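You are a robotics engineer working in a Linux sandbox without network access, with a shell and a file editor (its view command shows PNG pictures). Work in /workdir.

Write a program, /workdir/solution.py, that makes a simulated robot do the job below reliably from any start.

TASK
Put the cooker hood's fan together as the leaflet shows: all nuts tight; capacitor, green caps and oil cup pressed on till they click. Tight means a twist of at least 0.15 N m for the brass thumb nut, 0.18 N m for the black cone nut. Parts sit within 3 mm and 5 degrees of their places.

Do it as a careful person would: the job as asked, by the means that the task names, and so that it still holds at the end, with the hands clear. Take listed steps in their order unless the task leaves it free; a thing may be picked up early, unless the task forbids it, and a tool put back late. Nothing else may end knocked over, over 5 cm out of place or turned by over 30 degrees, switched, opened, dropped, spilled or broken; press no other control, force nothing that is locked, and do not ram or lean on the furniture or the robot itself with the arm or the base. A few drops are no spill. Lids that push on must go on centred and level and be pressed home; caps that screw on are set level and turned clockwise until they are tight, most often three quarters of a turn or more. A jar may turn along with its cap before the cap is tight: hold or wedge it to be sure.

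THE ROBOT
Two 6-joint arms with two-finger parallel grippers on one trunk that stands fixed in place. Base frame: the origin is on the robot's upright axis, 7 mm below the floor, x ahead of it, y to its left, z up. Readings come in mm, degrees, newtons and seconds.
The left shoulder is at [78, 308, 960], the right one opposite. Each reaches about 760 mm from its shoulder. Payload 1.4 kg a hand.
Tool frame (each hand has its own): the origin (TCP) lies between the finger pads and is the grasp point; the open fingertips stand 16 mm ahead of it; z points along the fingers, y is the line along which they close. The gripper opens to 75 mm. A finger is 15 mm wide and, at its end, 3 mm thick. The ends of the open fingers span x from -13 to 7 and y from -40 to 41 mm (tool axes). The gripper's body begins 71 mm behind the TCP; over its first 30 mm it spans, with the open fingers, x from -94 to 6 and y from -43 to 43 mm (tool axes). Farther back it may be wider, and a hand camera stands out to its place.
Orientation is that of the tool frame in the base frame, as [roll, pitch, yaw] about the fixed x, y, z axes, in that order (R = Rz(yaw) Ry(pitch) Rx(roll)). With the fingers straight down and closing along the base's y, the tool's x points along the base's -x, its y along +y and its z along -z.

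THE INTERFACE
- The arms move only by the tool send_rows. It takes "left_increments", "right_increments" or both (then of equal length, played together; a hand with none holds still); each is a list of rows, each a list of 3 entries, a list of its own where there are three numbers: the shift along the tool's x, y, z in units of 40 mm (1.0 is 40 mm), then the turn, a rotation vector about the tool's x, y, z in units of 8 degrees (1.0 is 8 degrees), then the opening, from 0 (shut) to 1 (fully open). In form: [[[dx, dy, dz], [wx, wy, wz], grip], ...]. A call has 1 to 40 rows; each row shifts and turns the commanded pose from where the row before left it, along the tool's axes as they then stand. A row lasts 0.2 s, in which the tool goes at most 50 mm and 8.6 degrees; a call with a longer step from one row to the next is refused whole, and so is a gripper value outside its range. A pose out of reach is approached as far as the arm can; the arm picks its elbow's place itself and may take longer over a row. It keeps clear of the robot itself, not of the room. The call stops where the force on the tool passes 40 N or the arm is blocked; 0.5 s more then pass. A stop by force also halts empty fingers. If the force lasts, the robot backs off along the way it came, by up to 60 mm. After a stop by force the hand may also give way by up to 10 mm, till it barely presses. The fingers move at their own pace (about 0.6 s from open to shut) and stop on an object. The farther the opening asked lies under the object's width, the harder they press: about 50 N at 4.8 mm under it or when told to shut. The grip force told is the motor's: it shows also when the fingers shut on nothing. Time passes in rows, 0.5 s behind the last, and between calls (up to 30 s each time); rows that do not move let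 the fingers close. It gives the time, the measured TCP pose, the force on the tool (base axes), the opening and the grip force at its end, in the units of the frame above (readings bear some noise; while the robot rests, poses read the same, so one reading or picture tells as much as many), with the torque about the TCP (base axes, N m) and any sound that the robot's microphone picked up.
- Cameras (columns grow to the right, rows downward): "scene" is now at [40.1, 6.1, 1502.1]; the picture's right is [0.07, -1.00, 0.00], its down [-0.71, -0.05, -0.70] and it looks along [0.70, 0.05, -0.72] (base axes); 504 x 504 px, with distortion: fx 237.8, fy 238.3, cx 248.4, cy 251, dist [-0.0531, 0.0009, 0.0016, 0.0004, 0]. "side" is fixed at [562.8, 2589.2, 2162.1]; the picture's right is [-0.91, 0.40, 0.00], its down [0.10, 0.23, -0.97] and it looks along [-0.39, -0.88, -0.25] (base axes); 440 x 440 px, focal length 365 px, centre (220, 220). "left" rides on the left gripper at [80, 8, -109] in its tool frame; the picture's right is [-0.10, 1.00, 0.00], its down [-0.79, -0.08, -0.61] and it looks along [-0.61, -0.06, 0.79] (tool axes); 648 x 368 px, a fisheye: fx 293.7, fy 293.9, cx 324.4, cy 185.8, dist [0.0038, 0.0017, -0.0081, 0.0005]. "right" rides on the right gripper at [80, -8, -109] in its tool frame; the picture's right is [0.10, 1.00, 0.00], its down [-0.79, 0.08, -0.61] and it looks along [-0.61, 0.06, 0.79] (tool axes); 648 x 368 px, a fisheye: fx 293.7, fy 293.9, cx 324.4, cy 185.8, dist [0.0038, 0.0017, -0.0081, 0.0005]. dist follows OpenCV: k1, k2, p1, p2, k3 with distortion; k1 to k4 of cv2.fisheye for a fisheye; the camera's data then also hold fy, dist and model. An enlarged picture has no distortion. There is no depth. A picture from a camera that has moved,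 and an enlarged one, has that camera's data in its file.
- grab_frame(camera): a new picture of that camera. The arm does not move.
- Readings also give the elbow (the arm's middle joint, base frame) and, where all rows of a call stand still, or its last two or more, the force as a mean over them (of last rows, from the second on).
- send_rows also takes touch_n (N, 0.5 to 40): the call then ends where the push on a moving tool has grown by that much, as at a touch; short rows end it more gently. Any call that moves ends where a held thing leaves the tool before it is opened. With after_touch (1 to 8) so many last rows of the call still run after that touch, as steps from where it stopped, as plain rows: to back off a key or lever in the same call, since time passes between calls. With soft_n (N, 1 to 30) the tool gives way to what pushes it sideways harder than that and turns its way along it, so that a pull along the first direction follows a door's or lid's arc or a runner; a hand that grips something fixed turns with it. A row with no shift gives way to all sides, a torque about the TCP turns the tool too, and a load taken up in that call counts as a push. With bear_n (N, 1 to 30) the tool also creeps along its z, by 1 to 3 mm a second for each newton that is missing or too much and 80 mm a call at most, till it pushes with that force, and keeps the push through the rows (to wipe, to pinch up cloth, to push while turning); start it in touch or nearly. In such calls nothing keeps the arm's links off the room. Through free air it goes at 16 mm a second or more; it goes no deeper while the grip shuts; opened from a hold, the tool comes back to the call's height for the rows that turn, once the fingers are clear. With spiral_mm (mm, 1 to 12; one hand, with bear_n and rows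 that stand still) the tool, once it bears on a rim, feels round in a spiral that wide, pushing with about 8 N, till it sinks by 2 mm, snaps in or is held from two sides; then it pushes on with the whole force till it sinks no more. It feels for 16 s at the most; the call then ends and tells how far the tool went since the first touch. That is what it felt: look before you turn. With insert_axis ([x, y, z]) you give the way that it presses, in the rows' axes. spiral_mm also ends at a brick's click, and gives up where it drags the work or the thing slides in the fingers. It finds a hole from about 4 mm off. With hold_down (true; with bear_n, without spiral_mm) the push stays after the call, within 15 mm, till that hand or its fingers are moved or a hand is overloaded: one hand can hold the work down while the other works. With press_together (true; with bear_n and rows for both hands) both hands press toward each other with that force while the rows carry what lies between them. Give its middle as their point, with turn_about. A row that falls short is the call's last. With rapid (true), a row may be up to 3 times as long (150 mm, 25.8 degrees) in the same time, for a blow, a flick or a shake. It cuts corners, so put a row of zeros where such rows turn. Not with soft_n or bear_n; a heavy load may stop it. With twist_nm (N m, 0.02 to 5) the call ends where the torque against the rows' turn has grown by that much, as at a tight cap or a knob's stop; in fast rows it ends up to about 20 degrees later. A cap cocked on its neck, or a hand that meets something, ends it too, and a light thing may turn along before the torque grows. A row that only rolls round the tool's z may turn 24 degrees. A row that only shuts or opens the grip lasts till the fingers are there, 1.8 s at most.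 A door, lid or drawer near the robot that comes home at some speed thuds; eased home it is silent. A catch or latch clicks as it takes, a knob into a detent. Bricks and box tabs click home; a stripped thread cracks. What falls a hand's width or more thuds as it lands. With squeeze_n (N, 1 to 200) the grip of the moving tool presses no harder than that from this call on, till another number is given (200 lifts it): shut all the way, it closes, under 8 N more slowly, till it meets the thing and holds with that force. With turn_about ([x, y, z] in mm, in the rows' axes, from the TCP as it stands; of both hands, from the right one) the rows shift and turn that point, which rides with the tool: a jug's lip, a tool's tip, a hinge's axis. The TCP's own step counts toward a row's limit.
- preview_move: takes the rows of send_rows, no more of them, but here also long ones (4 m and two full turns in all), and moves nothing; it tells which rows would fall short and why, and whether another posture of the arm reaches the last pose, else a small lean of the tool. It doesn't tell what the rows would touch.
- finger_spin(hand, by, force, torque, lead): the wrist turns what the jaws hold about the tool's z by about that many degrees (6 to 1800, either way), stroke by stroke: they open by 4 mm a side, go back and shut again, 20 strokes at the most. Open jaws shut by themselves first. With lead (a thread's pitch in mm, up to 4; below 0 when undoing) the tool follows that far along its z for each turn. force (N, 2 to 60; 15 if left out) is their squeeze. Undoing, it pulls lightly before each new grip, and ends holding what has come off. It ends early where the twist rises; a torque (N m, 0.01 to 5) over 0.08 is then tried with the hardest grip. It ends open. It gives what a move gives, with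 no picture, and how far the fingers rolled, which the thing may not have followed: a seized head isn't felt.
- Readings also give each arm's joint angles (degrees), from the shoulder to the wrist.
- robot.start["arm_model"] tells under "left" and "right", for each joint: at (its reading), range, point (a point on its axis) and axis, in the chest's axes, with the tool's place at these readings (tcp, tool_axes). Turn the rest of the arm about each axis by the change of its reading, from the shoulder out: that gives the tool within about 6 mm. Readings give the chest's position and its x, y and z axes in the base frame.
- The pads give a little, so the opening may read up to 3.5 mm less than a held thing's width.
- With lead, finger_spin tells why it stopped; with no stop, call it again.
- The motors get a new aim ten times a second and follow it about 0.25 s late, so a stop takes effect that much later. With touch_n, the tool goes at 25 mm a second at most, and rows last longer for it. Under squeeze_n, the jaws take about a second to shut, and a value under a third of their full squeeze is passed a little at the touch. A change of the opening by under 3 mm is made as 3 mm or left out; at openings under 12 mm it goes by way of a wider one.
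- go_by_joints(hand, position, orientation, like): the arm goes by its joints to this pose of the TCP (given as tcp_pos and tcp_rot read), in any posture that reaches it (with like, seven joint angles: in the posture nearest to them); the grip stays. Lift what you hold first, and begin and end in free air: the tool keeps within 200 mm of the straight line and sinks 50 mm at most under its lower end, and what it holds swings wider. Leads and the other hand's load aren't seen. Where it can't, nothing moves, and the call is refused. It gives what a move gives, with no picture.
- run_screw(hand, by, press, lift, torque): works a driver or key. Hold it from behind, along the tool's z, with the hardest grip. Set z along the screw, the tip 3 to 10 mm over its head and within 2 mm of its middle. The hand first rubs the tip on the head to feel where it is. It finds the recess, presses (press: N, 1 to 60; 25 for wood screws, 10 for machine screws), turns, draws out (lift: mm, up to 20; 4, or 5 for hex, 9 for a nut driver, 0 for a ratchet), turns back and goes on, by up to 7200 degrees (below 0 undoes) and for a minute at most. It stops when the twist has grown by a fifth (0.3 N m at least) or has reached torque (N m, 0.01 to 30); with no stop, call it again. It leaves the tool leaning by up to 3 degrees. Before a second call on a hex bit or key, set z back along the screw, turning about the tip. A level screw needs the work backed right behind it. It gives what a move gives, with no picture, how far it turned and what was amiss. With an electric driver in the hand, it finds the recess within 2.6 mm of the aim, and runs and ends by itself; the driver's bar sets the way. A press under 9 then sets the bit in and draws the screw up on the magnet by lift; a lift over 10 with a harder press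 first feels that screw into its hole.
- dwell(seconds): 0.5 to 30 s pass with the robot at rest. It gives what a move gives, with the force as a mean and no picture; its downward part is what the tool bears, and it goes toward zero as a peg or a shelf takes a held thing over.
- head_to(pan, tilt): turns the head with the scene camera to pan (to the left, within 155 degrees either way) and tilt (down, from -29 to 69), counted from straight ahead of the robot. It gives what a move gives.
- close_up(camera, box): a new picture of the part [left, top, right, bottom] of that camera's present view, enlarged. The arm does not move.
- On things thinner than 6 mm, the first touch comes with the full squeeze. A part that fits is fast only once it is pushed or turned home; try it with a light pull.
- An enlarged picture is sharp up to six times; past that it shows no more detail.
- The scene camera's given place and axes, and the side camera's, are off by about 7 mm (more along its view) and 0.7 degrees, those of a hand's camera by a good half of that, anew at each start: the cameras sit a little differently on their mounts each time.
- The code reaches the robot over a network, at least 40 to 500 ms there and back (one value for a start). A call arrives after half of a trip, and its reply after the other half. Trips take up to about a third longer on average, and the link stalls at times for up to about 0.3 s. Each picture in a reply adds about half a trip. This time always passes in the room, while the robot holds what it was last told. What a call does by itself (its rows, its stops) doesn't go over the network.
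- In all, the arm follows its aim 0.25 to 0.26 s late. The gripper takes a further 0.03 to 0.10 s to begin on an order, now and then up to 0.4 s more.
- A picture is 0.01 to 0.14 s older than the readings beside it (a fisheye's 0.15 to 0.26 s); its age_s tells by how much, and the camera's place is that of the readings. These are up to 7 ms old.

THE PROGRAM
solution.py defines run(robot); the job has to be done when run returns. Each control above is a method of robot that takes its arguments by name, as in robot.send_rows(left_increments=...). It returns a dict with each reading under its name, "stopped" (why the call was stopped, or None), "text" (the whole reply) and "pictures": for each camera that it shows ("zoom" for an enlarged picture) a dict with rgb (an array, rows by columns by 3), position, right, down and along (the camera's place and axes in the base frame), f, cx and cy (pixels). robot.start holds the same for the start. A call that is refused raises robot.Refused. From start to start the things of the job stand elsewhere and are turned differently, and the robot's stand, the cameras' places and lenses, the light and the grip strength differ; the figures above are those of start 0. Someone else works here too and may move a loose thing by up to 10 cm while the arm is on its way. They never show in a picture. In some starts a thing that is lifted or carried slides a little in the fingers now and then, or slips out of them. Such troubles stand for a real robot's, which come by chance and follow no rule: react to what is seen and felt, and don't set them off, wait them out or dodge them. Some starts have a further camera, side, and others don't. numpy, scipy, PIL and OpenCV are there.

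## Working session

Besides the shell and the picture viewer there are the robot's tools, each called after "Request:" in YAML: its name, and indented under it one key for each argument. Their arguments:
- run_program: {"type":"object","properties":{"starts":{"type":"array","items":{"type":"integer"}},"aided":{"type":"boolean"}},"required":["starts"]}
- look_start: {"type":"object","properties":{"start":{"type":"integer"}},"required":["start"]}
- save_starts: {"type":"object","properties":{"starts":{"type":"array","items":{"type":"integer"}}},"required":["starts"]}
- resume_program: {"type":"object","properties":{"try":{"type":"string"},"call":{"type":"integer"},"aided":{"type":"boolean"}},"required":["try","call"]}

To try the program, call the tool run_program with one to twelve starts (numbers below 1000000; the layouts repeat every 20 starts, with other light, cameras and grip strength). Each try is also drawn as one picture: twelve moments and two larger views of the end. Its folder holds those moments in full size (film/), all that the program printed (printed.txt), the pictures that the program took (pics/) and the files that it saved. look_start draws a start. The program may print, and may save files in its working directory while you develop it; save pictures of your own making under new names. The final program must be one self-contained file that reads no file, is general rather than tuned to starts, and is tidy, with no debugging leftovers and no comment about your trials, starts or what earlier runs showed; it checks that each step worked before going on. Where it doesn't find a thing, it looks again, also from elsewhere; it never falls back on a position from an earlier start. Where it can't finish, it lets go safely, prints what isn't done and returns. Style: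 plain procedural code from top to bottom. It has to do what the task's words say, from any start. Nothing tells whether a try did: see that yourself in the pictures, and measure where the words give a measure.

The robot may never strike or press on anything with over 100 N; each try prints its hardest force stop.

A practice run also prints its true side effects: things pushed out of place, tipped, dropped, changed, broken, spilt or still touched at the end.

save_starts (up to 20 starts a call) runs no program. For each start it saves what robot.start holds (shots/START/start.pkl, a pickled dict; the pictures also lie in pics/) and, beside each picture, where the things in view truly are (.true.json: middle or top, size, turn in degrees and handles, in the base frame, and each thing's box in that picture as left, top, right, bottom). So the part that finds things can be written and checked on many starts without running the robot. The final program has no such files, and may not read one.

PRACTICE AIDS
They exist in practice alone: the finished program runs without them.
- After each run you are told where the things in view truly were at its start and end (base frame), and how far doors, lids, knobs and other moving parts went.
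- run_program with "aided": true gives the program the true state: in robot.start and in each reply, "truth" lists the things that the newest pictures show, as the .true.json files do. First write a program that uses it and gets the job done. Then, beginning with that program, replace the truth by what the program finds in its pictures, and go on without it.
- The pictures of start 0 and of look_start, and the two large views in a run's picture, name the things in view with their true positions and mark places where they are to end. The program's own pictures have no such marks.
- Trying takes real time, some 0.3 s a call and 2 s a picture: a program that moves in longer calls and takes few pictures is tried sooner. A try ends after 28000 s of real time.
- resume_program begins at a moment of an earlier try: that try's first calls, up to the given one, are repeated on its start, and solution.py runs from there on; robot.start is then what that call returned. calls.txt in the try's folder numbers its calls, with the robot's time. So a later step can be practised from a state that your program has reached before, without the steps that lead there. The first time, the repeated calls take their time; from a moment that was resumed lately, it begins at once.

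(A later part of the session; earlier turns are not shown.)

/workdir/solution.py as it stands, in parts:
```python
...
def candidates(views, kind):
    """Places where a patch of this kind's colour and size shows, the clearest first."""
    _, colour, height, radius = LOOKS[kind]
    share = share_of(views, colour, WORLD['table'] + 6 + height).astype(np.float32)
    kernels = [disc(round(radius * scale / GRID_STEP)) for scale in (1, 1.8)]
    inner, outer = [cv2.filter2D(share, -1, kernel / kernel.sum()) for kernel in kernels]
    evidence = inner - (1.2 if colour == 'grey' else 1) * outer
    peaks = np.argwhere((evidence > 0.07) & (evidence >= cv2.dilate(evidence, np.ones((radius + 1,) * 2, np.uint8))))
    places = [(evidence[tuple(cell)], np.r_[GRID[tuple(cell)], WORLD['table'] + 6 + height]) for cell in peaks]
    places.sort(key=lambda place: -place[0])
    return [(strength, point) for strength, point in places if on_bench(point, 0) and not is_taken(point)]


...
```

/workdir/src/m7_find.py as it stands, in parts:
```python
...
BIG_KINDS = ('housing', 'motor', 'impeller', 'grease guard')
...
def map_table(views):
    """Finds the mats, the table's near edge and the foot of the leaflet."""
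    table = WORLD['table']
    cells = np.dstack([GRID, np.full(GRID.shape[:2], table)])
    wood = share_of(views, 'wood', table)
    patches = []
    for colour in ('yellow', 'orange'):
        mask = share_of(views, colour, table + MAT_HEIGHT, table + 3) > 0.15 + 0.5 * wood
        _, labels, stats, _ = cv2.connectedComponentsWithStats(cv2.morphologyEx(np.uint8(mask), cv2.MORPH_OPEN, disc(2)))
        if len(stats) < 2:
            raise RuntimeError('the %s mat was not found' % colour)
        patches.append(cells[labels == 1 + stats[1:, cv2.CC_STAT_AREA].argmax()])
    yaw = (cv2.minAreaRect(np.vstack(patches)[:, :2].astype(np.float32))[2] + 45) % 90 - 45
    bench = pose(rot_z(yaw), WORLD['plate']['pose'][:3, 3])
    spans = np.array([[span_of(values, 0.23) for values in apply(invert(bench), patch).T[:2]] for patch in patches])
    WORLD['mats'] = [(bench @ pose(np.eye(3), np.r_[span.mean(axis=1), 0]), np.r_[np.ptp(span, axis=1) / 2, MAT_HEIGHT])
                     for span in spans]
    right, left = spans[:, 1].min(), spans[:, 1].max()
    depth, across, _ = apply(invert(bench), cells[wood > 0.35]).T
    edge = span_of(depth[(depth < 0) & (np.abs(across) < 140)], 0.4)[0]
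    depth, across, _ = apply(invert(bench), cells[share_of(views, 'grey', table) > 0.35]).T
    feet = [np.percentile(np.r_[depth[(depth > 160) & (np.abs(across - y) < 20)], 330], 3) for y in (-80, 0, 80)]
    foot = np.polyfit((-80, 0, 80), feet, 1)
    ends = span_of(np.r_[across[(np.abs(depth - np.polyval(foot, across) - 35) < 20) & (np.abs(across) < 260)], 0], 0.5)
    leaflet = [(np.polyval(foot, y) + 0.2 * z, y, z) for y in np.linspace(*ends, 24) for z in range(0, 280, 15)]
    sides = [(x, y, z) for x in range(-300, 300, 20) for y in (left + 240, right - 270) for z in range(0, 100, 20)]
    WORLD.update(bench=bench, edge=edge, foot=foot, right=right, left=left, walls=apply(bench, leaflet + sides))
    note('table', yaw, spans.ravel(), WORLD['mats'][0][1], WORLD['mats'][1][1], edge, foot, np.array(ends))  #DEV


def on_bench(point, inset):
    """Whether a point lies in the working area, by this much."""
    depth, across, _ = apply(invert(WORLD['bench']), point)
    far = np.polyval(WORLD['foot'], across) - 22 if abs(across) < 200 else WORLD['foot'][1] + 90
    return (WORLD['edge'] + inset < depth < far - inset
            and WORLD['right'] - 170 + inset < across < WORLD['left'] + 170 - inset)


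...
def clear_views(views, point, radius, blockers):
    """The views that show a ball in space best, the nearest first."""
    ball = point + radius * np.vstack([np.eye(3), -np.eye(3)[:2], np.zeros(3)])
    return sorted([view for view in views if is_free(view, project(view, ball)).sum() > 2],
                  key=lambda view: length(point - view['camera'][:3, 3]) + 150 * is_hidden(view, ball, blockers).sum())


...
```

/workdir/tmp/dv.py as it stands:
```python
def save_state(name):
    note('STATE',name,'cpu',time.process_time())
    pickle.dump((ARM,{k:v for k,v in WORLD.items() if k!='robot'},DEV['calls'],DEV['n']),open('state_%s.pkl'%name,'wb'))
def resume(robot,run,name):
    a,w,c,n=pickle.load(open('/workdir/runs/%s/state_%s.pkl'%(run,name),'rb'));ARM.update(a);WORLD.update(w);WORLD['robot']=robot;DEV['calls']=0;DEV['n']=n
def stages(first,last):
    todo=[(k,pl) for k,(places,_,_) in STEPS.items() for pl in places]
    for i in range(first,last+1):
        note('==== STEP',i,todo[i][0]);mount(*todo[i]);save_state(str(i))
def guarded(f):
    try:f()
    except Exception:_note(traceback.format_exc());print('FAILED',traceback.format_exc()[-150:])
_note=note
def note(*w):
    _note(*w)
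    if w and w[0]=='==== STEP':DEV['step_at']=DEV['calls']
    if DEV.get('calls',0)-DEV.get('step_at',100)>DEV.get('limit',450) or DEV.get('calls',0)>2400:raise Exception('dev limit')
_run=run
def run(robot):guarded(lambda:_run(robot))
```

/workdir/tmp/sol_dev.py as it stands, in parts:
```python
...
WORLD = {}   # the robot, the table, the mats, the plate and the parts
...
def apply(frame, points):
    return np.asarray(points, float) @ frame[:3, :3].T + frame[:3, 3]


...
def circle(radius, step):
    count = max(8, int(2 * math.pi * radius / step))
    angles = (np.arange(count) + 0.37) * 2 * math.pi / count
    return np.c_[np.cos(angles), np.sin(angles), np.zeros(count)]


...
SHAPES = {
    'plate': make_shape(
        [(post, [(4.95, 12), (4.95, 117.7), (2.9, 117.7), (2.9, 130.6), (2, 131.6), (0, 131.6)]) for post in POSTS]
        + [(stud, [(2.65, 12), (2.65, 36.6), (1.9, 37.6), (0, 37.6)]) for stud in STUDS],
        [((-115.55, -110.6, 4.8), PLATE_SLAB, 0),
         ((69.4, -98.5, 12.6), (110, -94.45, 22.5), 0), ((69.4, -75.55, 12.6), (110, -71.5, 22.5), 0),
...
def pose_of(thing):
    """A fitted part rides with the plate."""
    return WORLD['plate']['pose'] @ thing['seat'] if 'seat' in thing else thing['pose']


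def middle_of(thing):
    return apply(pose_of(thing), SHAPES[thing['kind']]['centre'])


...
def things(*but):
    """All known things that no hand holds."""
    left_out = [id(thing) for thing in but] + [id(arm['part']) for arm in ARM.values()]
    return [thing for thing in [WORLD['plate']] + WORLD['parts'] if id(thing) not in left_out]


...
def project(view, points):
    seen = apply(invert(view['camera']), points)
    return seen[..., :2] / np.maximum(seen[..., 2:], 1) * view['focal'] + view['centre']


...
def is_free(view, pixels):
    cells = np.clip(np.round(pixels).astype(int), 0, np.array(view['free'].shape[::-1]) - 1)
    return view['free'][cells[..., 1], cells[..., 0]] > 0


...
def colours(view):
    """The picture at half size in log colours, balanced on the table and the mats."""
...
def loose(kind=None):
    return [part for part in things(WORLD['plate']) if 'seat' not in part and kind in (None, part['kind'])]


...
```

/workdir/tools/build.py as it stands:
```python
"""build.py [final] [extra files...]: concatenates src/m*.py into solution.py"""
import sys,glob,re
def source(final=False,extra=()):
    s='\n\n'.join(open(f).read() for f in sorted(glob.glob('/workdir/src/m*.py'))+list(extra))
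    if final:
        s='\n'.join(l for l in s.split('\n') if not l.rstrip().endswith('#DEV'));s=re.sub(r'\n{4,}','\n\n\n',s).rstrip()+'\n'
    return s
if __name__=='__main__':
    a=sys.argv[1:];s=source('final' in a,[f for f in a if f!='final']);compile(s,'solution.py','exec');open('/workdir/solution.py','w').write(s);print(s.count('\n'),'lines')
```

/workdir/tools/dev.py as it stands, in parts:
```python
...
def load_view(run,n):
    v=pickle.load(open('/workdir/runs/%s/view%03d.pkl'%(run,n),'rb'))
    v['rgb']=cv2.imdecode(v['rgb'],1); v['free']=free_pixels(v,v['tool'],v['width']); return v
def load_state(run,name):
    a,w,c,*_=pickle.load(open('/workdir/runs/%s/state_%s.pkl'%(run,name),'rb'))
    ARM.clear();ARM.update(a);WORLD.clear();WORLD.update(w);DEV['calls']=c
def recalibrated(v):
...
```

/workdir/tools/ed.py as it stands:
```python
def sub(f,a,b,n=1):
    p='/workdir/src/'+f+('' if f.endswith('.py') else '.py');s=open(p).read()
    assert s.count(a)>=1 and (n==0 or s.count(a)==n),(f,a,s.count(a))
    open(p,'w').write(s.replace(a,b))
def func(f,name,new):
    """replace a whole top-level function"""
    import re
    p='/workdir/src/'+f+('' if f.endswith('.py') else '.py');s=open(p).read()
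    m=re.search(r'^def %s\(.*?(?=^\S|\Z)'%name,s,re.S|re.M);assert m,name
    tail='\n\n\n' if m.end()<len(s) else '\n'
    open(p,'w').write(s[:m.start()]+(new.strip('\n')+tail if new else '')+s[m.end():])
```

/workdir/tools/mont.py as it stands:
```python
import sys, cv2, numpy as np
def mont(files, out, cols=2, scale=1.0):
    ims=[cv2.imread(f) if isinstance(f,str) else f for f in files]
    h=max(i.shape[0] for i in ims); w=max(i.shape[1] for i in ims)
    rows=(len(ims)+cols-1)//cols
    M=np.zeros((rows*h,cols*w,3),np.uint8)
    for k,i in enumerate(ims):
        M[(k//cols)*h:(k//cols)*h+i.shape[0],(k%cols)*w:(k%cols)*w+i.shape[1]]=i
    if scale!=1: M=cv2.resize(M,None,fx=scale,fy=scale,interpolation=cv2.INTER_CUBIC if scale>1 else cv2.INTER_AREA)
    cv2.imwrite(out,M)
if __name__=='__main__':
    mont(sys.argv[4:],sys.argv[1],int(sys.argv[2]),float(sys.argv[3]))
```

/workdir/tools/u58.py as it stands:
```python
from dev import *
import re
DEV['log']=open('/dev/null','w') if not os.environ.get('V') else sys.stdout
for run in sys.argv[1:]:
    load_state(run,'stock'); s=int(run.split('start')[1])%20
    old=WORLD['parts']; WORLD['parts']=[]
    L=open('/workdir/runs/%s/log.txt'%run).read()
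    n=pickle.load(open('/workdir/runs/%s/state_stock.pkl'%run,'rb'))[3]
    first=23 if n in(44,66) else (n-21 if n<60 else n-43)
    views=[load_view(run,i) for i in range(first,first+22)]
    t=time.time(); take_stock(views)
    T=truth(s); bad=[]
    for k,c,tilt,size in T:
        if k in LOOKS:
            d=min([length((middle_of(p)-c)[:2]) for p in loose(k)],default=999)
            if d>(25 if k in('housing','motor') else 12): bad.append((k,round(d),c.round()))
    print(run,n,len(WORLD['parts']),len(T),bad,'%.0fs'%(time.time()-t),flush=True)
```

```bash
cd /workdir/tools; cat > /tmp/e.py <<'EOF'
from ed import *
sub('m7_find',"np.polyval(WORLD['foot'], across) - 22 if abs(across) < 200 else WORLD['foot'][1] + 90","np.polyval(WORLD['foot'], across) + (-22 if abs(across - WORLD['leaflet']) < 260 else 70)")
sub('m7_find',"WORLD.update(bench=bench, edge=edge, foot=foot, right=right, left=left, walls=apply(bench, leaflet + sides))",
"WORLD.update(bench=bench, edge=edge, right=right, left=left, foot=foot, leaflet=np.mean(ends),\n                 walls=apply(bench, leaflet + sides))")
EOF
PYTHONPATH=.:$PYTHONPATH python3 /tmp/e.py; grep -H -m1 'candidate oil' ../runs/0{34,38,45}_*/log.txt | sed -E 's/.*start([0-9]+).*\] /\1 /' | tr '\n' ';'; cat > u59.py <<'EOF'
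from dev import *
for run in sorted(r for r in os.listdir('../runs') if r[:3] in('045','038','034')):
    try: load_state(run,'15' if run=='045_start158' else 'stock')
    except Exception: continue
    P=loose('oil cup')
    mid=middle_of(P[0]) if P else np.array([304,-140,769.])
    views=[load_view(run,i) for i in range(23,45)]
    out=[]
    for v in clear_views(views,mid,20,[(SHAPES[t['kind']],pose_of(t)) for t in things() if t['kind'] in BIG_KINDS and 'seat' not in t])[:2]:
        px=project(v,mid+np.vstack([circle(5,3)*5,circle(12,3)*12])); px=px[is_free(v,px)]
        c,r=(px/2).astype(int).T
        out.append(np.median(colours(v)[r,c],axis=0))
        if run=='045_start158': print(v['n'],v['cast'])
    print(run,*out)
EOF
python3 u59.py
```

```text
100 0.19 0.77 0.34;101 0.25 0.75 0.3;102 0.14 0.72 16.33;103 0.16 0.6 16.03;104 0.16 0.75 0.27;105 0.14 0.68 14.3;110 0.25 0.78 0.11;111 0.17 0.73 0.08;113 0.13 0.66 17.46;114 0.15 0.62 14.93;115 0.17 0.75 0.32;119 0.16 0.77 0.42;122 0.15 0.68 16.17;124 0.15 0.77 0.36;126 0.18 0.69 0.34;127 0.13 0.72 15.48;128 0.15 0.68 14.7;129 0.12 0.65 17.12;131 0.17 0.71 0.29;132 0.14 0.71 16.96;135 0.12 0.76 0.37;136 0.21 0.75 0.17;137 0.13 0.69 15.82;138 0.13 0.66 16.07;142 0.14 0.73 16.15;145 0.14 0.71 13.89;146 0.2 0.73 0.46;147 0.12 0.67 15.08;148 0.15 0.64 15.15;151 0.16 0.78 0.2;152 0.15 0.72 16.64;153 0.15 0.66 17.62;155 0.16 0.74 0.3;156 0.18 0.83 0.31;157 0.13 0.67 15.9;158 0.08 0.67 17.71;034_start100 [ 0.41 -0.47  4.71] [ 0.4  -0.45  4.76]
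034_start101 [ 0.43 -0.54  4.67] [ 0.4  -0.46  4.74]
034_start102 [ 0.38 -0.39  4.79] [ 0.38 -0.39  4.76]
034_start103 [ 0.39 -0.43  4.7 ] [ 0.41 -0.49  4.66]
034_start104 [ 0.41 -0.46  4.78] [ 0.4  -0.43  4.82]
034_start105 [ 0.37 -0.37  4.76] [ 0.38 -0.36  4.74]
034_start110 [ 0.42 -0.48  4.71] [ 0.41 -0.46  4.75]
034_start111 [ 0.39 -0.43  4.77] [ 0.4  -0.46  4.76]
034_start113 [ 0.36 -0.36  4.75] [ 0.36 -0.35  4.75]
034_start114 [ 0.39 -0.42  4.78] [ 0.38 -0.39  4.77]
034_start115 [ 0.41 -0.45  4.79] [ 0.42 -0.48  4.7 ]
034_start119 [ 0.42 -0.46  4.76] [ 0.41 -0.44  4.81]
038_start122 [ 0.38 -0.41  4.79] [ 0.38 -0.39  4.78]
038_start124 [ 0.41 -0.45  4.77] [ 0.4  -0.44  4.82]
038_start126 [ 0.44 -0.57  4.67] [ 0.42 -0.5   4.56]
038_start127 [ 0.37 -0.37  4.76] [ 0.38 -0.38  4.75]
038_start128 [ 0.38 -0.38  4.76] [ 0.37 -0.37  4.73]
038_start129 [ 0.38 -0.4   4.76] [ 0.37 -0.39  4.74]
038_start131 [ 0.4  -0.42  4.77] [ 0.4  -0.45  4.77]
038_start132 [ 0.39 -0.39  4.77] [ 0.38 -0.35  4.74]
038_start135 [ 0.47 -0.53  4.92] [ 0.48 -0.55  4.88]
038_start136 [ 0.43 -0.51  4.67] [ 0.4  -0.47  4.74]
038_start137 [ 0.35 -0.34  4.76] [ 0.36 -0.34  4.76]
038_start138 [ 0.38 -0.39  4.71] [ 0.38 -0.38  4.81]
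045_start142 [ 0.39 -0.4   4.8 ] [ 0.38 -0.39  4.77]
045_start145 [ 0.37 -0.38  4.76] [ 0.38 -0.39  4.74]
045_start146 [ 0.45 -0.57  4.67] [ 0.44 -0.57  4.54]
045_start147 [ 0.35 -0.35  4.77] [ 0.36 -0.37  4.76]
045_start148 [ 0.38 -0.39  4.81] [ 0.38 -0.4   4.77]
045_start151 [ 0.4  -0.42  4.77] [ 0.4  -0.46  4.76]
045_start152 [ 0.39 -0.4   4.78] [ 0.39 -0.39  4.73]
045_start153 [ 0.35 -0.34  4.74] [ 0.35 -0.34  4.75]
045_start155 [ 0.41 -0.44  4.8 ] [ 0.41 -0.47  4.73]
045_start156 [ 0.49 -0.64  4.78] [ 0.46 -0.59  4.81]
045_start157 [ 0.35 -0.35  4.78] [ 0.36 -0.34  4.78]
23 [ 0.03 -0.06]
24 [ 0.   -0.09]
045_start158 [ 0.38 -0.4   4.71] [ 0.37 -0.37  4.8 ]
```

```bash
cd /workdir/tools; cat > /tmp/e.py <<'EOF'
from ed import *
sub('m7_find',"""    peaks = np.argwhere((evidence > 0.07) & (evidence >= cv2.dilate(evidence, np.ones((radius + 1,) * 2, np.uint8))))
""","""    least = 0.025 if kind == 'oil cup' else 0.07        # the ground shows through the cup
    peaks = np.argwhere(evidence >= np.maximum(cv2.dilate(evidence, np.ones((radius + 1,) * 2, np.uint8)), least))
""")
EOF
PYTHONPATH=.:$PYTHONPATH python3 /tmp/e.py; sed -i "s/ARM.clear();ARM.update(a);WORLD.clear();WORLD.update(w);/ARM.clear();ARM.update(a);WORLD.clear();WORLD.update(w);WORLD.setdefault('leaflet',0);WORLD.setdefault('slack',0);/" dev.py; sed -i "s/WORLD.update(w);WORLD\['robot'\]/WORLD.update(w);WORLD.setdefault('leaflet',0);WORLD['robot']/" ../tmp/dv.py; V=1 python3 u58.py 045_start158 045_start157 | grep -E 'oil|start|cone'; cd ..; python3 tools/build.py tmp/dv.py; python3 -m pyflakes solution.py 2>&1 | head; rm -rf tmp/src_048; cp -r src tmp/src_048
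```

```text
 262  145 candidate oil cup [ 304. -142.  769.] 0.06 0.65 18.43
 262  145 candidate oil cup [592. -30. 769.] 0.03 0.24 90.02
 262  145 candidate oil cup [332. -42. 769.] 0.03 0.23 91.17
 262  145 candidate cone nut [ 306. -210.  767.] 0.38 0.63 0.26
 262  145 candidate cone nut [462. 720. 767.] 0.14 0.0 90.01
 262  145 candidate cone nut [626. 848. 767.] 0.12 0.3 144.47
045_start158 66 17 16 [] 26s
 184   99 candidate oil cup [ 328. -508.  752.] 0.13 0.66 15.91
 184   99 candidate oil cup [ 550. -496.  752.] 0.03 0.28 147.23
 184   99 candidate cone nut [ 388. -406.  750.] 0.31 0.74 0.3
 184   99 candidate cone nut [730. 364. 750.] 0.11 0.0 90.03
 184   99 candidate cone nut [654. 226. 750.] 0.08 0.0 90.0
045_start157 44 17 16 [] 34s
2691 lines
python3.13: No module named pyflakes
```

Request:
run_program:
  starts: [160,163,164,165,166,167,171,173,174,175,176,179]

```text
start 160: the program ran to its end; ended at 2407 s after 1263 calls; force stops 0; side effects: none; picture: runs/048_start160/film.png
truly, at the start (base frame, mm): fan back plate middle [544.0, 72.0, 803.0], turned -88.0 degrees; fan motor middle [473.0, -179.0, 785.0], turned -84.0 degrees; rubber mount middle [342.0, 222.0, 744.0], turned -1.0 degrees; rubber mount middle [308.0, 516.0, 744.0], turned 102.0 degrees; rubber mount middle [396.0, 344.0, 754.0], turned 98.0 degrees; white shaft spacer middle [420.0, -320.0, 754.0], turned -28.0 degrees; fan impeller middle [618.0, -148.0, 769.0], turned 107.0 degrees; fan housing middle [526.0, 424.0, 809.0], turned -84.0 degrees; grease guard middle [686.0, -360.0, 769.0], turned -135.0 degrees; brass thumb nut middle [357.0, 481.0, 757.0], turned -172.0 degrees; brass thumb nut middle [444.0, 562.0, 747.0], turned -107.0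 degrees; brass thumb nut middle [380.0, 442.0, 757.0], turned 92.0 degrees; black cone nut middle [416.0, -430.0, 757.0], turned -109.0 degrees; green push cap middle [408.0, 195.0, 746.0], turned 5.0 degrees; green push cap middle [638.0, 298.0, 757.0], turned -145.0 degrees; green push cap middle [320.0, 377.0, 747.0], turned 121.0 degrees
truly, at the end (base frame, mm): fan back plate middle [445.0, 42.0, 803.0], turned -88.0 degrees; fan motor middle [460.0, 42.0, 799.0], turned -89.0 degrees; rubber mount middle [413.0, 94.0, 756.0], turned -28.0 degrees; rubber mount middle [507.0, 43.0, 756.0], turned 52.0 degrees; rubber mount middle [415.0, -12.0, 756.0], turned 45.0 degrees; white shaft spacer middle [444.0, 41.0, 802.0], turned 25.0 degrees; fan impeller middle [444.0, 41.0, 829.0], turned 116.0 degrees; fan housing middle [443.0, 42.0, 811.0], turned -88.0 degrees; grease guard middle [443.0, 42.0, 885.0], turned -79.0 degrees; brass thumb nut middle [507.0, 44.0, 775.0], turned 123.0 degrees; brass thumb nut middle [416.0, -13.0, 775.0], turned -169.0 degrees; brass thumb nut middle [412.0, 94.0, 775.0], turned -109.0 degrees; black cone nut middle [444.0, 41.0, 841.0], turned 18.0 degrees; green push cap middle [476.0, 137.0, 867.0], turned -89.0 degrees; green push cap middle [345.0, 39.0, 867.0], turned -170.0 degrees; green push cap middle [482.0, -51.0, 867.0], turned 14.0 degrees
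The fan is put together.

start 163: the program ran to its end; ended at 2234 s after 1126 calls; force stops 0; side effects: none; picture: runs/048_start163/film.png
truly, at the start (base frame, mm): fan back plate middle [517.0, -14.0, 806.0], turned -86.0 degrees; fan motor middle [366.0, -259.0, 787.0], turned 54.0 degrees; rubber mount middle [314.0, 131.0, 750.0], turned -85.0 degrees; rubber mount middle [494.0, 131.0, 757.0], turned 179.0 degrees; rubber mount middle [433.0, 464.0, 747.0], turned 95.0 degrees; white shaft spacer middle [578.0, -346.0, 757.0], turned 101.0 degrees; fan impeller middle [585.0, -257.0, 772.0], turned -90.0 degrees; fan housing middle [513.0, 323.0, 812.0], turned -88.0 degrees; grease guard middle [682.0, -461.0, 768.0], turned 36.0 degrees; brass thumb nut middle [343.0, 275.0, 760.0], turned -24.0 degrees; brass thumb nut middle [387.0, 481.0, 750.0], turned 109.0 degrees; brass thumb nut middle [324.0, 345.0, 760.0], turned -129.0 degrees; black cone nut middle [411.0, -518.0, 760.0], turned -64.0 degrees; green push cap middle [359.0, 174.0, 760.0], turned 123.0 degrees; green push cap middle [605.0, 174.0, 760.0], turned -16.0 degrees; green push cap middle [340.0, 223.0, 760.0], turned -105.0 degrees
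truly, at the end (base frame, mm): fan back plate middle [417.0, 2.0, 806.0], turned -85.0 degrees; fan motor middle [410.0, -13.0, 801.0], turned 155.0 degrees; rubber mount middle [478.0, 8.0, 759.0], turned -84.0 degrees; rubber mount middle [390.0, -54.0, 759.0], turned 75.0 degrees; rubber mount middle [381.0, 52.0, 759.0], turned -18.0 degrees; white shaft spacer middle [417.0, 1.0, 805.0], turned 29.0 degrees; fan impeller middle [417.0, 2.0, 832.0], turned -53.0 degrees; fan housing middle [415.0, 2.0, 814.0], turned -85.0 degrees; grease guard middle [417.0, 2.0, 888.0], turned 87.0 degrees; brass thumb nut middle [381.0, 53.0, 778.0], turned -62.0 degrees; brass thumb nut middle [391.0, -54.0, 778.0], turned -50.0 degrees; brass thumb nut middle [479.0, 8.0, 778.0], turned 171.0 degrees; black cone nut middle [417.0, 2.0, 844.0], turned 41.0 degrees; green push cap middle [443.0, 99.0, 870.0], turned 113.0 degrees; green push cap middle [459.0, -88.0, 870.0], turned -132.0 degrees; brown oil cup middle [417.0, 2.0, 908.0], turned 139.0 degrees
The fan is put together.

start 164: the program ran to its end; ended at 2309 s after 1212 calls; force stops 0; side effects: none; picture: runs/048_start164/film.png
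truly, at the start (base frame, mm): fan back plate middle [502.0, 215.0, 796.0], turned -79.0 degrees; fan motor middle [458.0, -35.0, 778.0], turned -78.0 degrees; rubber mount middle [292.0, 313.0, 737.0], turned -115.0 degrees; rubber mount middle [279.0, 372.0, 737.0], turned 106.0 degrees; rubber mount middle [306.0, 464.0, 747.0], turned -78.0 degrees; white shaft spacer middle [415.0, -289.0, 737.0], turned -166.0 degrees; fan impeller middle [626.0, 11.0, 762.0], turned -78.0 degrees; fan housing middle [454.0, 565.0, 802.0], turned -78.0 degrees; grease guard middle [704.0, -121.0, 762.0], turned 97.0 degrees; brass thumb nut middle [295.0, 517.0, 750.0], turned -78.0 degrees; brass thumb nut middle [284.0, 568.0, 750.0], turned -78.0 degrees; brass thumb nut middle [274.0, 619.0, 750.0], turned -78.0 degrees; black cone nut middle [427.0, -154.0, 756.0], turned 32.0 degrees; green push cap middle [365.0, 369.0, 750.0], turned 93.0 degrees; green push cap middle [479.0, 338.0, 740.0], turned -5.0 degrees; green push cap middle [452.0, 433.0, 750.0], turned 52.0 degrees
truly, at the end (base frame, mm): fan back plate middle [426.0, 177.0, 796.0], turned -79.0 degrees; fan motor middle [440.0, 180.0, 792.0], turned -79.0 degrees; rubber mount middle [384.0, 224.0, 749.0], turned 169.0 degrees; rubber mount middle [486.0, 190.0, 749.0], turned 2.0 degrees; rubber mount middle [406.0, 119.0, 749.0], turned -131.0 degrees; white shaft spacer middle [424.0, 177.0, 795.0], turned -117.0 degrees; fan impeller middle [424.0, 177.0, 822.0], turned -85.0 degrees; fan housing middle [425.0, 178.0, 804.0], turned -79.0 degrees; grease guard middle [426.0, 178.0, 878.0], turned 167.0 degrees; brass thumb nut middle [406.0, 119.0, 768.0], turned -173.0 degrees; brass thumb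 nut middle [385.0, 224.0, 768.0], turned -168.0 degrees; brass thumb nut middle [486.0, 190.0, 768.0], turned -168.0 degrees; black cone nut middle [425.0, 177.0, 834.0], turned 34.0 degrees; green push cap middle [478.0, 92.0, 860.0], turned 43.0 degrees; green push cap middle [441.0, 276.0, 860.0], turned -136.0 degrees; green push cap middle [327.0, 158.0, 860.0], turned 17.0 degrees
The fan is put together.

start 165: the program ran to its end; ended at 639 s after 325 calls; force stops 0; side effects: none; picture: runs/048_start165/film.png
truly, at the start (base frame, mm): fan back plate middle [427.0, 80.0, 800.0], turned 100.0 degrees; fan motor middle [375.0, -165.0, 782.0], turned -81.0 degrees; rubber mount middle [179.0, 528.0, 741.0], turned 58.0 degrees; rubber mount middle [293.0, 225.0, 751.0], turned -69.0 degrees; rubber mount middle [275.0, 390.0, 751.0], turned 38.0 degrees; white shaft spacer middle [399.0, -352.0, 751.0], turned -63.0 degrees; fan impeller middle [547.0, -102.0, 766.0], turned -83.0 degrees; fan housing middle [444.0, 504.0, 806.0], turned 4.0 degrees; grease guard middle [663.0, -327.0, 763.0], turned -171.0 degrees; brass thumb nut middle [259.0, 539.0, 744.0], turned -57.0 degrees; brass thumb nut middle [236.0, 436.0, 754.0], turned -82.0 degrees; brass thumb nut middle [297.0, 469.0, 754.0], turned -120.0 degrees; black cone nut middle [333.0, -290.0, 760.0], turned 166.0 degrees; green push cap middle [581.0, 257.0, 743.0], turned 89.0 degrees; green push cap middle [323.0, 278.0, 754.0], turned 114.0 degrees; green push cap middle [450.0, 292.0, 754.0], turned 19.0 degrees
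truly, at the end (base frame, mm): fan back plate middle [406.0, 69.0, 800.0], turned 99.0 degrees; fan motor middle [375.0, -165.0, 782.0], turned -81.0 degrees; rubber mount middle [179.0, 528.0, 741.0], turned 58.0 degrees; rubber mount middle [293.0, 225.0, 751.0], turned -69.0 degrees; rubber mount middle [275.0, 390.0, 751.0], turned 38.0 degrees; white shaft spacer middle [399.0, -352.0, 751.0], turned -63.0 degrees; fan impeller middle [547.0, -102.0, 766.0], turned -83.0 degrees; fan housing middle [444.0, 504.0, 806.0], turned 4.0 degrees; grease guard middle [663.0, -328.0, 763.0], turned -171.0 degrees; brass thumb nut middle [259.0, 539.0, 744.0], turned -57.0 degrees; brass thumb nut middle [236.0, 436.0, 754.0], turned -82.0 degrees; brass thumb nut middle [297.0, 469.0, 754.0], turned -120.0 degrees; black cone nut middle [333.0, -290.0, 760.0], turned 166.0 degrees; green push cap middle [323.0, 278.0, 754.0], turned 114.0 degrees; brown oil cup middle [498.0, -405.0, 755.0], turned 114.0 degrees; black capacitor middle [417.0, -246.0, 754.0], turned -82.0 degrees
Stopped, as the capacitor could not be put on. Not done: capacitor, rubber mount, rubber mount, rubber mount, motor, thumb nut, thumb nut, thumb nut, spacer, impeller, cone nut, housing, green cap, green cap, green cap, grease guard, oil cup.

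start 166: the program ran to its end; ended at 2069 s after 1068 calls; force stops 0; side effects: none; picture: runs/048_start166/film.png
truly, at the start (base frame, mm): fan back plate middle [511.0, 120.0, 815.0], turned -76.0 degrees; fan motor middle [456.0, -118.0, 796.0], turned -166.0 degrees; rubber mount middle [513.0, 301.0, 766.0], turned -32.0 degrees; rubber mount middle [326.0, 294.0, 766.0], turned 155.0 degrees; rubber mount middle [282.0, 481.0, 766.0], turned 30.0 degrees; white shaft spacer middle [585.0, -364.0, 756.0], turned 141.0 degrees; fan impeller middle [613.0, -70.0, 781.0], turned -74.0 degrees; fan housing middle [474.0, 522.0, 821.0], turned 101.0 degrees; grease guard middle [721.0, -310.0, 778.0], turned -110.0 degrees; brass thumb nut middle [256.0, 577.0, 759.0], turned 87.0 degrees; brass thumb nut middle [282.0, 424.0, 769.0], turned -48.0 degrees; brass thumb nut middle [355.0, 365.0, 769.0], turned 156.0 degrees; black cone nut middle [518.0, -283.0, 775.0], turned 15.0 degrees; green push cap middle [262.0, 233.0, 759.0], turned 159.0 degrees; green push cap middle [566.0, 349.0, 769.0], turned -141.0 degrees; green push cap middle [489.0, 359.0, 769.0], turned 142.0 degrees
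truly, at the end (base frame, mm): fan back plate middle [406.0, 78.0, 815.0], turned -79.0 degrees; fan motor middle [422.0, 81.0, 810.0], turned -79.0 degrees; rubber mount middle [364.0, 125.0, 768.0], turned 121.0 degrees; rubber mount middle [466.0, 90.0, 768.0], turned -67.0 degrees; white shaft spacer middle [407.0, 78.0, 814.0], turned -135.0 degrees; fan impeller middle [406.0, 77.0, 841.0], turned -55.0 degrees; fan housing middle [404.0, 78.0, 823.0], turned -79.0 degrees; grease guard middle [405.0, 79.0, 897.0], turned -97.0 degrees; brass thumb nut middle [467.0, 90.0, 787.0], turned -11.0 degrees; brass thumb nut middle [365.0, 125.0, 787.0], turned -179.0 degrees; brass thumb nut middle [386.0, 20.0, 787.0], turned 10.0 degrees; black cone nut middle [406.0, 78.0, 853.0], turned 59.0 degrees; green push cap middle [458.0, -7.0, 879.0], turned -162.0 degrees; green push cap middle [308.0, 59.0, 879.0], turned 165.0 degrees; green push cap middle [422.0, 177.0, 879.0], turned 106.0 degrees; brown oil cup middle [405.0, 79.0, 918.0], turned -52.0 degrees
The fan is put together.

start 167: the program ran to its end; ended at 2301 s after 1228 calls; force stops 0; side effects: none; picture: runs/048_start167/film.png
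truly, at the start (base frame, mm): fan back plate middle [581.0, -62.0, 809.0], turned -99.0 degrees; fan motor middle [464.0, -303.0, 790.0], turned -45.0 degrees; rubber mount middle [417.0, 285.0, 753.0], turned 85.0 degrees; rubber mount middle [423.0, 113.0, 760.0], turned 141.0 degrees; rubber mount middle [475.0, 286.0, 760.0], turned 176.0 degrees; white shaft spacer middle [360.0, -454.0, 753.0], turned -75.0 degrees; fan impeller middle [629.0, -284.0, 775.0], turned -94.0 degrees; fan housing middle [620.0, 288.0, 815.0], turned -94.0 degrees; grease guard middle [619.0, -484.0, 775.0], turned 102.0 degrees; brass thumb nut middle [462.0, 437.0, 754.0], turned -92.0 degrees; brass thumb nut middle [474.0, 350.0, 763.0], turned 131.0 degrees; brass thumb nut middle [531.0, 453.0, 753.0], turned -22.0 degrees; black cone nut middle [502.0, -535.0, 763.0], turned -41.0 degrees; green push cap middle [453.0, 199.0, 763.0], turned -71.0 degrees; green push cap middle [408.0, 183.0, 753.0], turned 53.0 degrees; brown oil cup middle [412.0, -532.0, 764.0], turned -107.0 degrees
truly, at the end (base frame, mm): fan back plate middle [483.0, -40.0, 809.0], turned -96.0 degrees; fan motor middle [477.0, -25.0, 804.0], turned 24.0 degrees; rubber mount middle [458.0, 17.0, 762.0], turned -60.0 degrees; rubber mount middle [544.0, -47.0, 762.0], turned 137.0 degrees; rubber mount middle [447.0, -90.0, 762.0], turned 75.0 degrees; white shaft spacer middle [483.0, -40.0, 808.0], turned 62.0 degrees; fan impeller middle [483.0, -40.0, 835.0], turned -75.0 degrees; fan housing middle [482.0, -39.0, 817.0], turned -96.0 degrees; grease guard middle [483.0, -40.0, 891.0], turned 159.0 degrees; brass thumb nut middle [458.0, 17.0, 781.0], turned 170.0 degrees; brass thumb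 nut middle [545.0, -46.0, 781.0], turned 66.0 degrees; brass thumb nut middle [447.0, -90.0, 781.0], turned -71.0 degrees; black cone nut middle [483.0, -40.0, 847.0], turned 48.0 degrees; green push cap middle [527.0, 50.0, 873.0], turned -82.0 degrees; green push cap middle [508.0, -137.0, 873.0], turned 46.0 degrees; green push cap middle [384.0, -30.0, 873.0], turned 76.0 degrees
The fan is put together.

start 171: the program ran to its end; ended at 2948 s after 1539 calls; force stops 0; side effects: none; picture: runs/048_start171/film.png
truly, at the start (base frame, mm): fan back plate middle [542.0, -40.0, 815.0], turned -99.0 degrees; fan motor middle [435.0, -270.0, 796.0], turned 13.0 degrees; rubber mount middle [488.0, 137.0, 766.0], turned -62.0 degrees; rubber mount middle [469.0, 191.0, 766.0], turned -40.0 degrees; rubber mount middle [469.0, 246.0, 766.0], turned 125.0 degrees; white shaft spacer middle [445.0, -374.0, 766.0], turned 137.0 degrees; fan impeller middle [616.0, -272.0, 781.0], turned -94.0 degrees; fan housing middle [649.0, 368.0, 821.0], turned -91.0 degrees; grease guard middle [647.0, -471.0, 781.0], turned -7.0 degrees; brass thumb nut middle [467.0, 459.0, 759.0], turned -9.0 degrees; brass thumb nut middle [452.0, 291.0, 769.0], turned -156.0 degrees; brass thumb nut middle [505.0, 381.0, 769.0], turned 171.0 degrees; black cone nut middle [526.0, -392.0, 775.0], turned 108.0 degrees; green push cap middle [623.0, 193.0, 769.0], turned 93.0 degrees; green push cap middle [559.0, 222.0, 769.0], turned 119.0 degrees; green push cap middle [729.0, 198.0, 769.0], turned 121.0 degrees
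truly, at the end (base frame, mm): fan back plate middle [484.0, -25.0, 815.0], turned -96.0 degrees; fan motor middle [478.0, -11.0, 810.0], turned 23.0 degrees; rubber mount middle [447.0, -74.0, 768.0], turned -43.0 degrees; rubber mount middle [460.0, 32.0, 768.0], turned -59.0 degrees; white shaft spacer middle [484.0, -25.0, 813.0], turned -176.0 degrees; fan impeller middle [484.0, -25.0, 840.0], turned -75.0 degrees; fan housing middle [483.0, -26.0, 823.0], turned -97.0 degrees; grease guard middle [484.0, -25.0, 897.0], turned 53.0 degrees; brass thumb nut middle [546.0, -32.0, 787.0], turned 156.0 degrees; brass thumb nut middle [448.0, -75.0, 786.0], turned -172.0 degrees; black cone nut middle [484.0, -25.0, 852.0], turned 150.0 degrees; green push cap middle [529.0, 65.0, 879.0], turned 88.0 degrees; green push cap middle [508.0, -122.0, 879.0], turned 87.0 degrees; green push cap middle [385.0, -14.0, 879.0], turned 87.0 degrees; brown oil cup middle [484.0, -25.0, 917.0], turned 179.0 degrees; black capacitor middle [390.0, -105.0, 779.0], turned 84.0 degrees
The fan is put together.

start 173: the program ran to its end; ended at 1632 s after 853 calls; force stops 0; side effects: none; picture: runs/048_start173/film.png
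truly, at the start (base frame, mm): fan back plate middle [554.0, -69.0, 808.0], turned -97.0 degrees; fan motor middle [347.0, -257.0, 790.0], turned 58.0 degrees; rubber mount middle [361.0, 113.0, 749.0], turned -29.0 degrees; rubber mount middle [501.0, 77.0, 753.0], turned 172.0 degrees; rubber mount middle [420.0, 224.0, 759.0], turned -97.0 degrees; white shaft spacer middle [529.0, -458.0, 759.0], turned 73.0 degrees; fan impeller middle [556.0, -303.0, 774.0], turned 160.0 degrees; fan housing middle [618.0, 368.0, 814.0], turned -44.0 degrees; grease guard middle [622.0, -527.0, 771.0], turned 84.0 degrees; brass thumb nut middle [427.0, 278.0, 762.0], turned -97.0 degrees; brass thumb nut middle [417.0, 346.0, 762.0], turned 83.0 degrees; brass thumb nut middle [428.0, 398.0, 762.0], turned -64.0 degrees; black cone nut middle [526.0, -516.0, 768.0], turned 174.0 degrees; green push cap middle [522.0, 143.0, 762.0], turned -169.0 degrees; green push cap middle [594.0, 152.0, 762.0], turned 127.0 degrees; green push cap middle [569.0, 70.0, 751.0], turned 170.0 degrees
truly, at the end (base frame, mm): fan back plate middle [443.0, -41.0, 808.0], turned -97.0 degrees; fan motor middle [433.0, -54.0, 804.0], turned 143.0 degrees; rubber mount middle [504.0, -48.0, 761.0], turned 9.0 degrees; rubber mount middle [406.0, -90.0, 761.0], turned -27.0 degrees; rubber mount middle [418.0, 16.0, 761.0], turned -120.0 degrees; white shaft spacer middle [529.0, -458.0, 759.0], turned 73.0 degrees; fan impeller middle [556.0, -303.0, 774.0], turned 160.0 degrees; fan housing middle [624.0, 367.0, 814.0], turned -42.0 degrees; grease guard middle [622.0, -527.0, 771.0], turned 84.0 degrees; brass thumb nut middle [419.0, 16.0, 780.0], turned -106.0 degrees; brass thumb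 nut middle [442.0, 222.0, 764.0], turned 154.0 degrees; brass thumb nut middle [505.0, -48.0, 780.0], turned -121.0 degrees; black cone nut middle [526.0, -516.0, 768.0], turned 174.0 degrees; green push cap middle [522.0, 143.0, 762.0], turned -169.0 degrees; green push cap middle [595.0, 152.0, 762.0], turned 127.0 degrees; green push cap middle [567.0, 71.0, 751.0], turned 173.0 degrees
Stopped, as the thumb nut could not be put on. Not done: thumb nut, spacer, impeller, cone nut, housing, green cap, green cap, green cap, grease guard, oil cup.

start 174: the program ran to its end; ended at 2006 s after 1107 calls; force stops 0; side effects: none; picture: runs/048_start174/film.png
truly, at the start (base frame, mm): fan back plate middle [447.0, 201.0, 812.0], turned -82.0 degrees; fan motor middle [409.0, -7.0, 794.0], turned -84.0 degrees; rubber mount middle [407.0, 401.0, 763.0], turned 37.0 degrees; rubber mount middle [601.0, 394.0, 763.0], turned -27.0 degrees; rubber mount middle [367.0, 482.0, 763.0], turned -116.0 degrees; white shaft spacer middle [335.0, -115.0, 753.0], turned 165.0 degrees; fan impeller middle [589.0, -17.0, 778.0], turned -85.0 degrees; fan housing middle [590.0, 589.0, 818.0], turned 88.0 degrees; grease guard middle [609.0, -186.0, 778.0], turned -85.0 degrees; brass thumb nut middle [306.0, 557.0, 766.0], turned 61.0 degrees; brass thumb nut middle [295.0, 687.0, 756.0], turned -17.0 degrees; brass thumb nut middle [399.0, 679.0, 756.0], turned 11.0 degrees; black cone nut middle [516.0, -139.0, 772.0], turned -23.0 degrees; green push cap middle [296.0, 357.0, 756.0], turned 1.0 degrees; green push cap middle [490.0, 433.0, 766.0], turned 13.0 degrees; green push cap middle [461.0, 350.0, 766.0], turned -177.0 degrees
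truly, at the end (base frame, mm): fan back plate middle [413.0, 191.0, 812.0], turned -85.0 degrees; fan motor middle [428.0, 193.0, 808.0], turned -85.0 degrees; rubber mount middle [377.0, 241.0, 765.0], turned -3.0 degrees; rubber mount middle [386.0, 135.0, 765.0], turned -35.0 degrees; rubber mount middle [475.0, 196.0, 765.0], turned -173.0 degrees; white shaft spacer middle [412.0, 192.0, 811.0], turned 150.0 degrees; fan impeller middle [413.0, 192.0, 838.0], turned -64.0 degrees; fan housing middle [590.0, 589.0, 818.0], turned 88.0 degrees; grease guard middle [609.0, -186.0, 778.0], turned -85.0 degrees; brass thumb nut middle [475.0, 196.0, 784.0], turned -20.0 degrees; brass thumb nut middle [387.0, 135.0, 784.0], turned 168.0 degrees; brass thumb nut middle [377.0, 242.0, 784.0], turned -113.0 degrees; black cone nut middle [413.0, 192.0, 858.0], turned -26.0 degrees; green push cap middle [296.0, 357.0, 756.0], turned 1.0 degrees; green push cap middle [490.0, 433.0, 766.0], turned 13.0 degrees; green push cap middle [461.0, 350.0, 766.0], turned -177.0 degrees
Stopped, as the cone nut was not found. Not done: cone nut, housing, green cap, green cap, green cap, grease guard, oil cup.

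start 175: the program ran to its end; ended at 2730 s after 1377 calls; force stops 0; side effects: none; picture: runs/048_start175/film.png
truly, at the start (base frame, mm): fan back plate middle [542.0, 205.0, 804.0], turned -81.0 degrees; fan motor middle [455.0, -21.0, 785.0], turned 163.0 degrees; rubber mount middle [488.0, 371.0, 755.0], turned 83.0 degrees; rubber mount middle [342.0, 405.0, 755.0], turned -81.0 degrees; rubber mount middle [335.0, 452.0, 755.0], turned -81.0 degrees; white shaft spacer middle [485.0, -141.0, 755.0], turned 131.0 degrees; fan impeller middle [651.0, -73.0, 770.0], turned 109.0 degrees; fan housing middle [483.0, 510.0, 810.0], turned -81.0 degrees; grease guard middle [692.0, -259.0, 768.0], turned -118.0 degrees; brass thumb nut middle [319.0, 501.0, 758.0], turned 165.0 degrees; brass thumb nut middle [389.0, 652.0, 758.0], turned -62.0 degrees; brass thumb nut middle [295.0, 652.0, 749.0], turned 103.0 degrees; black cone nut middle [392.0, -197.0, 754.0], turned -151.0 degrees; green push cap middle [650.0, 402.0, 747.0], turned 82.0 degrees; green push cap middle [294.0, 431.0, 748.0], turned -29.0 degrees; green push cap middle [528.0, 344.0, 747.0], turned -160.0 degrees
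truly, at the end (base frame, mm): fan back plate middle [440.0, 171.0, 804.0], turned -82.0 degrees; fan motor middle [434.0, 158.0, 799.0], turned 158.0 degrees; rubber mount middle [416.0, 114.0, 757.0], turned 31.0 degrees; rubber mount middle [401.0, 220.0, 757.0], turned -123.0 degrees; rubber mount middle [501.0, 180.0, 757.0], turned -60.0 degrees; white shaft spacer middle [440.0, 172.0, 803.0], turned 142.0 degrees; fan impeller middle [440.0, 172.0, 830.0], turned 129.0 degrees; fan housing middle [438.0, 172.0, 812.0], turned -82.0 degrees; grease guard middle [441.0, 172.0, 886.0], turned -56.0 degrees; brass thumb nut middle [402.0, 220.0, 776.0], turned 32.0 degrees; brass thumb nut middle [417.0, 114.0, 776.0], turned 126.0 degrees; brass thumb nut middle [502.0, 180.0, 776.0], turned 45.0 degrees; black cone nut middle [440.0, 172.0, 842.0], turned -117.0 degrees; green push cap middle [487.0, 83.0, 868.0], turned -143.0 degrees; green push cap middle [461.0, 269.0, 868.0], turned -2.0 degrees; brown oil cup middle [441.0, 172.0, 907.0], turned -144.0 degrees
The fan is put together.

start 176: the program ran to its end; ended at 2120 s after 1145 calls; force stops 0; side effects: none; picture: runs/048_start176/film.png
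truly, at the start (base frame, mm): fan back plate middle [614.0, 119.0, 796.0], turned 176.0 degrees; fan motor middle [401.0, -122.0, 778.0], turned 14.0 degrees; rubber mount middle [410.0, 255.0, 737.0], turned -114.0 degrees; rubber mount middle [656.0, 293.0, 747.0], turned 126.0 degrees; rubber mount middle [457.0, 399.0, 747.0], turned -92.0 degrees; white shaft spacer middle [456.0, -335.0, 747.0], turned 109.0 degrees; fan impeller middle [605.0, -143.0, 762.0], turned 167.0 degrees; fan housing middle [644.0, 496.0, 802.0], turned 129.0 degrees; grease guard middle [704.0, -336.0, 759.0], turned 17.0 degrees; brass thumb nut middle [459.0, 453.0, 750.0], turned -92.0 degrees; brass thumb nut middle [461.0, 545.0, 750.0], turned 25.0 degrees; brass thumb nut middle [460.0, 609.0, 740.0], turned 100.0 degrees; black cone nut middle [441.0, -246.0, 756.0], turned 71.0 degrees; green push cap middle [420.0, 423.0, 740.0], turned 72.0 degrees; green push cap middle [449.0, 312.0, 750.0], turned -84.0 degrees; green push cap middle [704.0, 272.0, 750.0], turned 51.0 degrees
truly, at the end (base frame, mm): fan back plate middle [505.0, 97.0, 796.0], turned 172.0 degrees; fan motor middle [492.0, 108.0, 792.0], turned 52.0 degrees; rubber mount middle [496.0, 36.0, 749.0], turned 165.0 degrees; rubber mount middle [562.0, 120.0, 749.0], turned -118.0 degrees; white shaft spacer middle [504.0, 98.0, 795.0], turned 136.0 degrees; fan impeller middle [504.0, 98.0, 822.0], turned 176.0 degrees; fan housing middle [505.0, 100.0, 804.0], turned 172.0 degrees; grease guard middle [505.0, 98.0, 878.0], turned 79.0 degrees; brass thumb nut middle [562.0, 121.0, 768.0], turned -164.0 degrees; brass thumb nut middle [456.0, 135.0, 768.0], turned -89.0 degrees; brass thumb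 nut middle [496.0, 36.0, 768.0], turned -78.0 degrees; black cone nut middle [504.0, 98.0, 834.0], turned 87.0 degrees; green push cap middle [407.0, 76.0, 860.0], turned 36.0 degrees; green push cap middle [593.0, 51.0, 860.0], turned -99.0 degrees; green push cap middle [518.0, 196.0, 860.0], turned 32.0 degrees; brown oil cup middle [505.0, 98.0, 899.0], turned 48.0 degrees
The fan is put together.

start 179: the program ran to its end; ended at 2221 s after 1254 calls; force stops 0; side effects: none; picture: runs/048_start179/film.png
truly, at the start (base frame, mm): fan back plate middle [535.0, 235.0, 797.0], turned -83.0 degrees; fan motor middle [393.0, -27.0, 778.0], turned 17.0 degrees; rubber mount middle [378.0, 400.0, 748.0], turned -87.0 degrees; rubber mount middle [538.0, 383.0, 748.0], turned -26.0 degrees; rubber mount middle [337.0, 486.0, 748.0], turned 85.0 degrees; white shaft spacer middle [351.0, -198.0, 740.0], turned -86.0 degrees; fan impeller middle [572.0, -3.0, 763.0], turned -117.0 degrees; fan housing middle [495.0, 618.0, 803.0], turned -106.0 degrees; grease guard middle [659.0, -233.0, 761.0], turned 150.0 degrees; brass thumb nut middle [312.0, 537.0, 751.0], turned -84.0 degrees; brass thumb nut middle [306.0, 616.0, 751.0], turned 116.0 degrees; brass thumb nut middle [296.0, 693.0, 741.0], turned -96.0 degrees; black cone nut middle [468.0, -287.0, 745.0], turned -168.0 degrees; green push cap middle [608.0, 435.0, 751.0], turned 167.0 degrees; green push cap middle [283.0, 372.0, 741.0], turned -54.0 degrees; green push cap middle [554.0, 441.0, 751.0], turned -61.0 degrees
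truly, at the end (base frame, mm): fan back plate middle [428.0, 186.0, 797.0], turned -88.0 degrees; fan motor middle [419.0, 200.0, 792.0], turned 31.0 degrees; rubber mount middle [395.0, 240.0, 750.0], turned -142.0 degrees; rubber mount middle [489.0, 188.0, 750.0], turned 36.0 degrees; white shaft spacer middle [427.0, 187.0, 796.0], turned 10.0 degrees; fan impeller middle [427.0, 187.0, 823.0], turned -116.0 degrees; fan housing middle [426.0, 187.0, 805.0], turned -88.0 degrees; grease guard middle [427.0, 187.0, 879.0], turned -143.0 degrees; brass thumb nut middle [399.0, 132.0, 769.0], turned -139.0 degrees; brass thumb nut middle [396.0, 239.0, 769.0], turned 17.0 degrees; brass thumb nut middle [490.0, 188.0, 769.0], turned 160.0 degrees; black cone nut middle [427.0, 186.0, 835.0], turned -77.0 degrees; green push cap middle [328.0, 184.0, 861.0], turned 122.0 degrees; green push cap middle [465.0, 93.0, 861.0], turned -176.0 degrees; green push cap middle [460.0, 281.0, 861.0], turned -84.0 degrees; brown oil cup middle [427.0, 187.0, 899.0], turned 34.0 degrees
The fan is put together.
```

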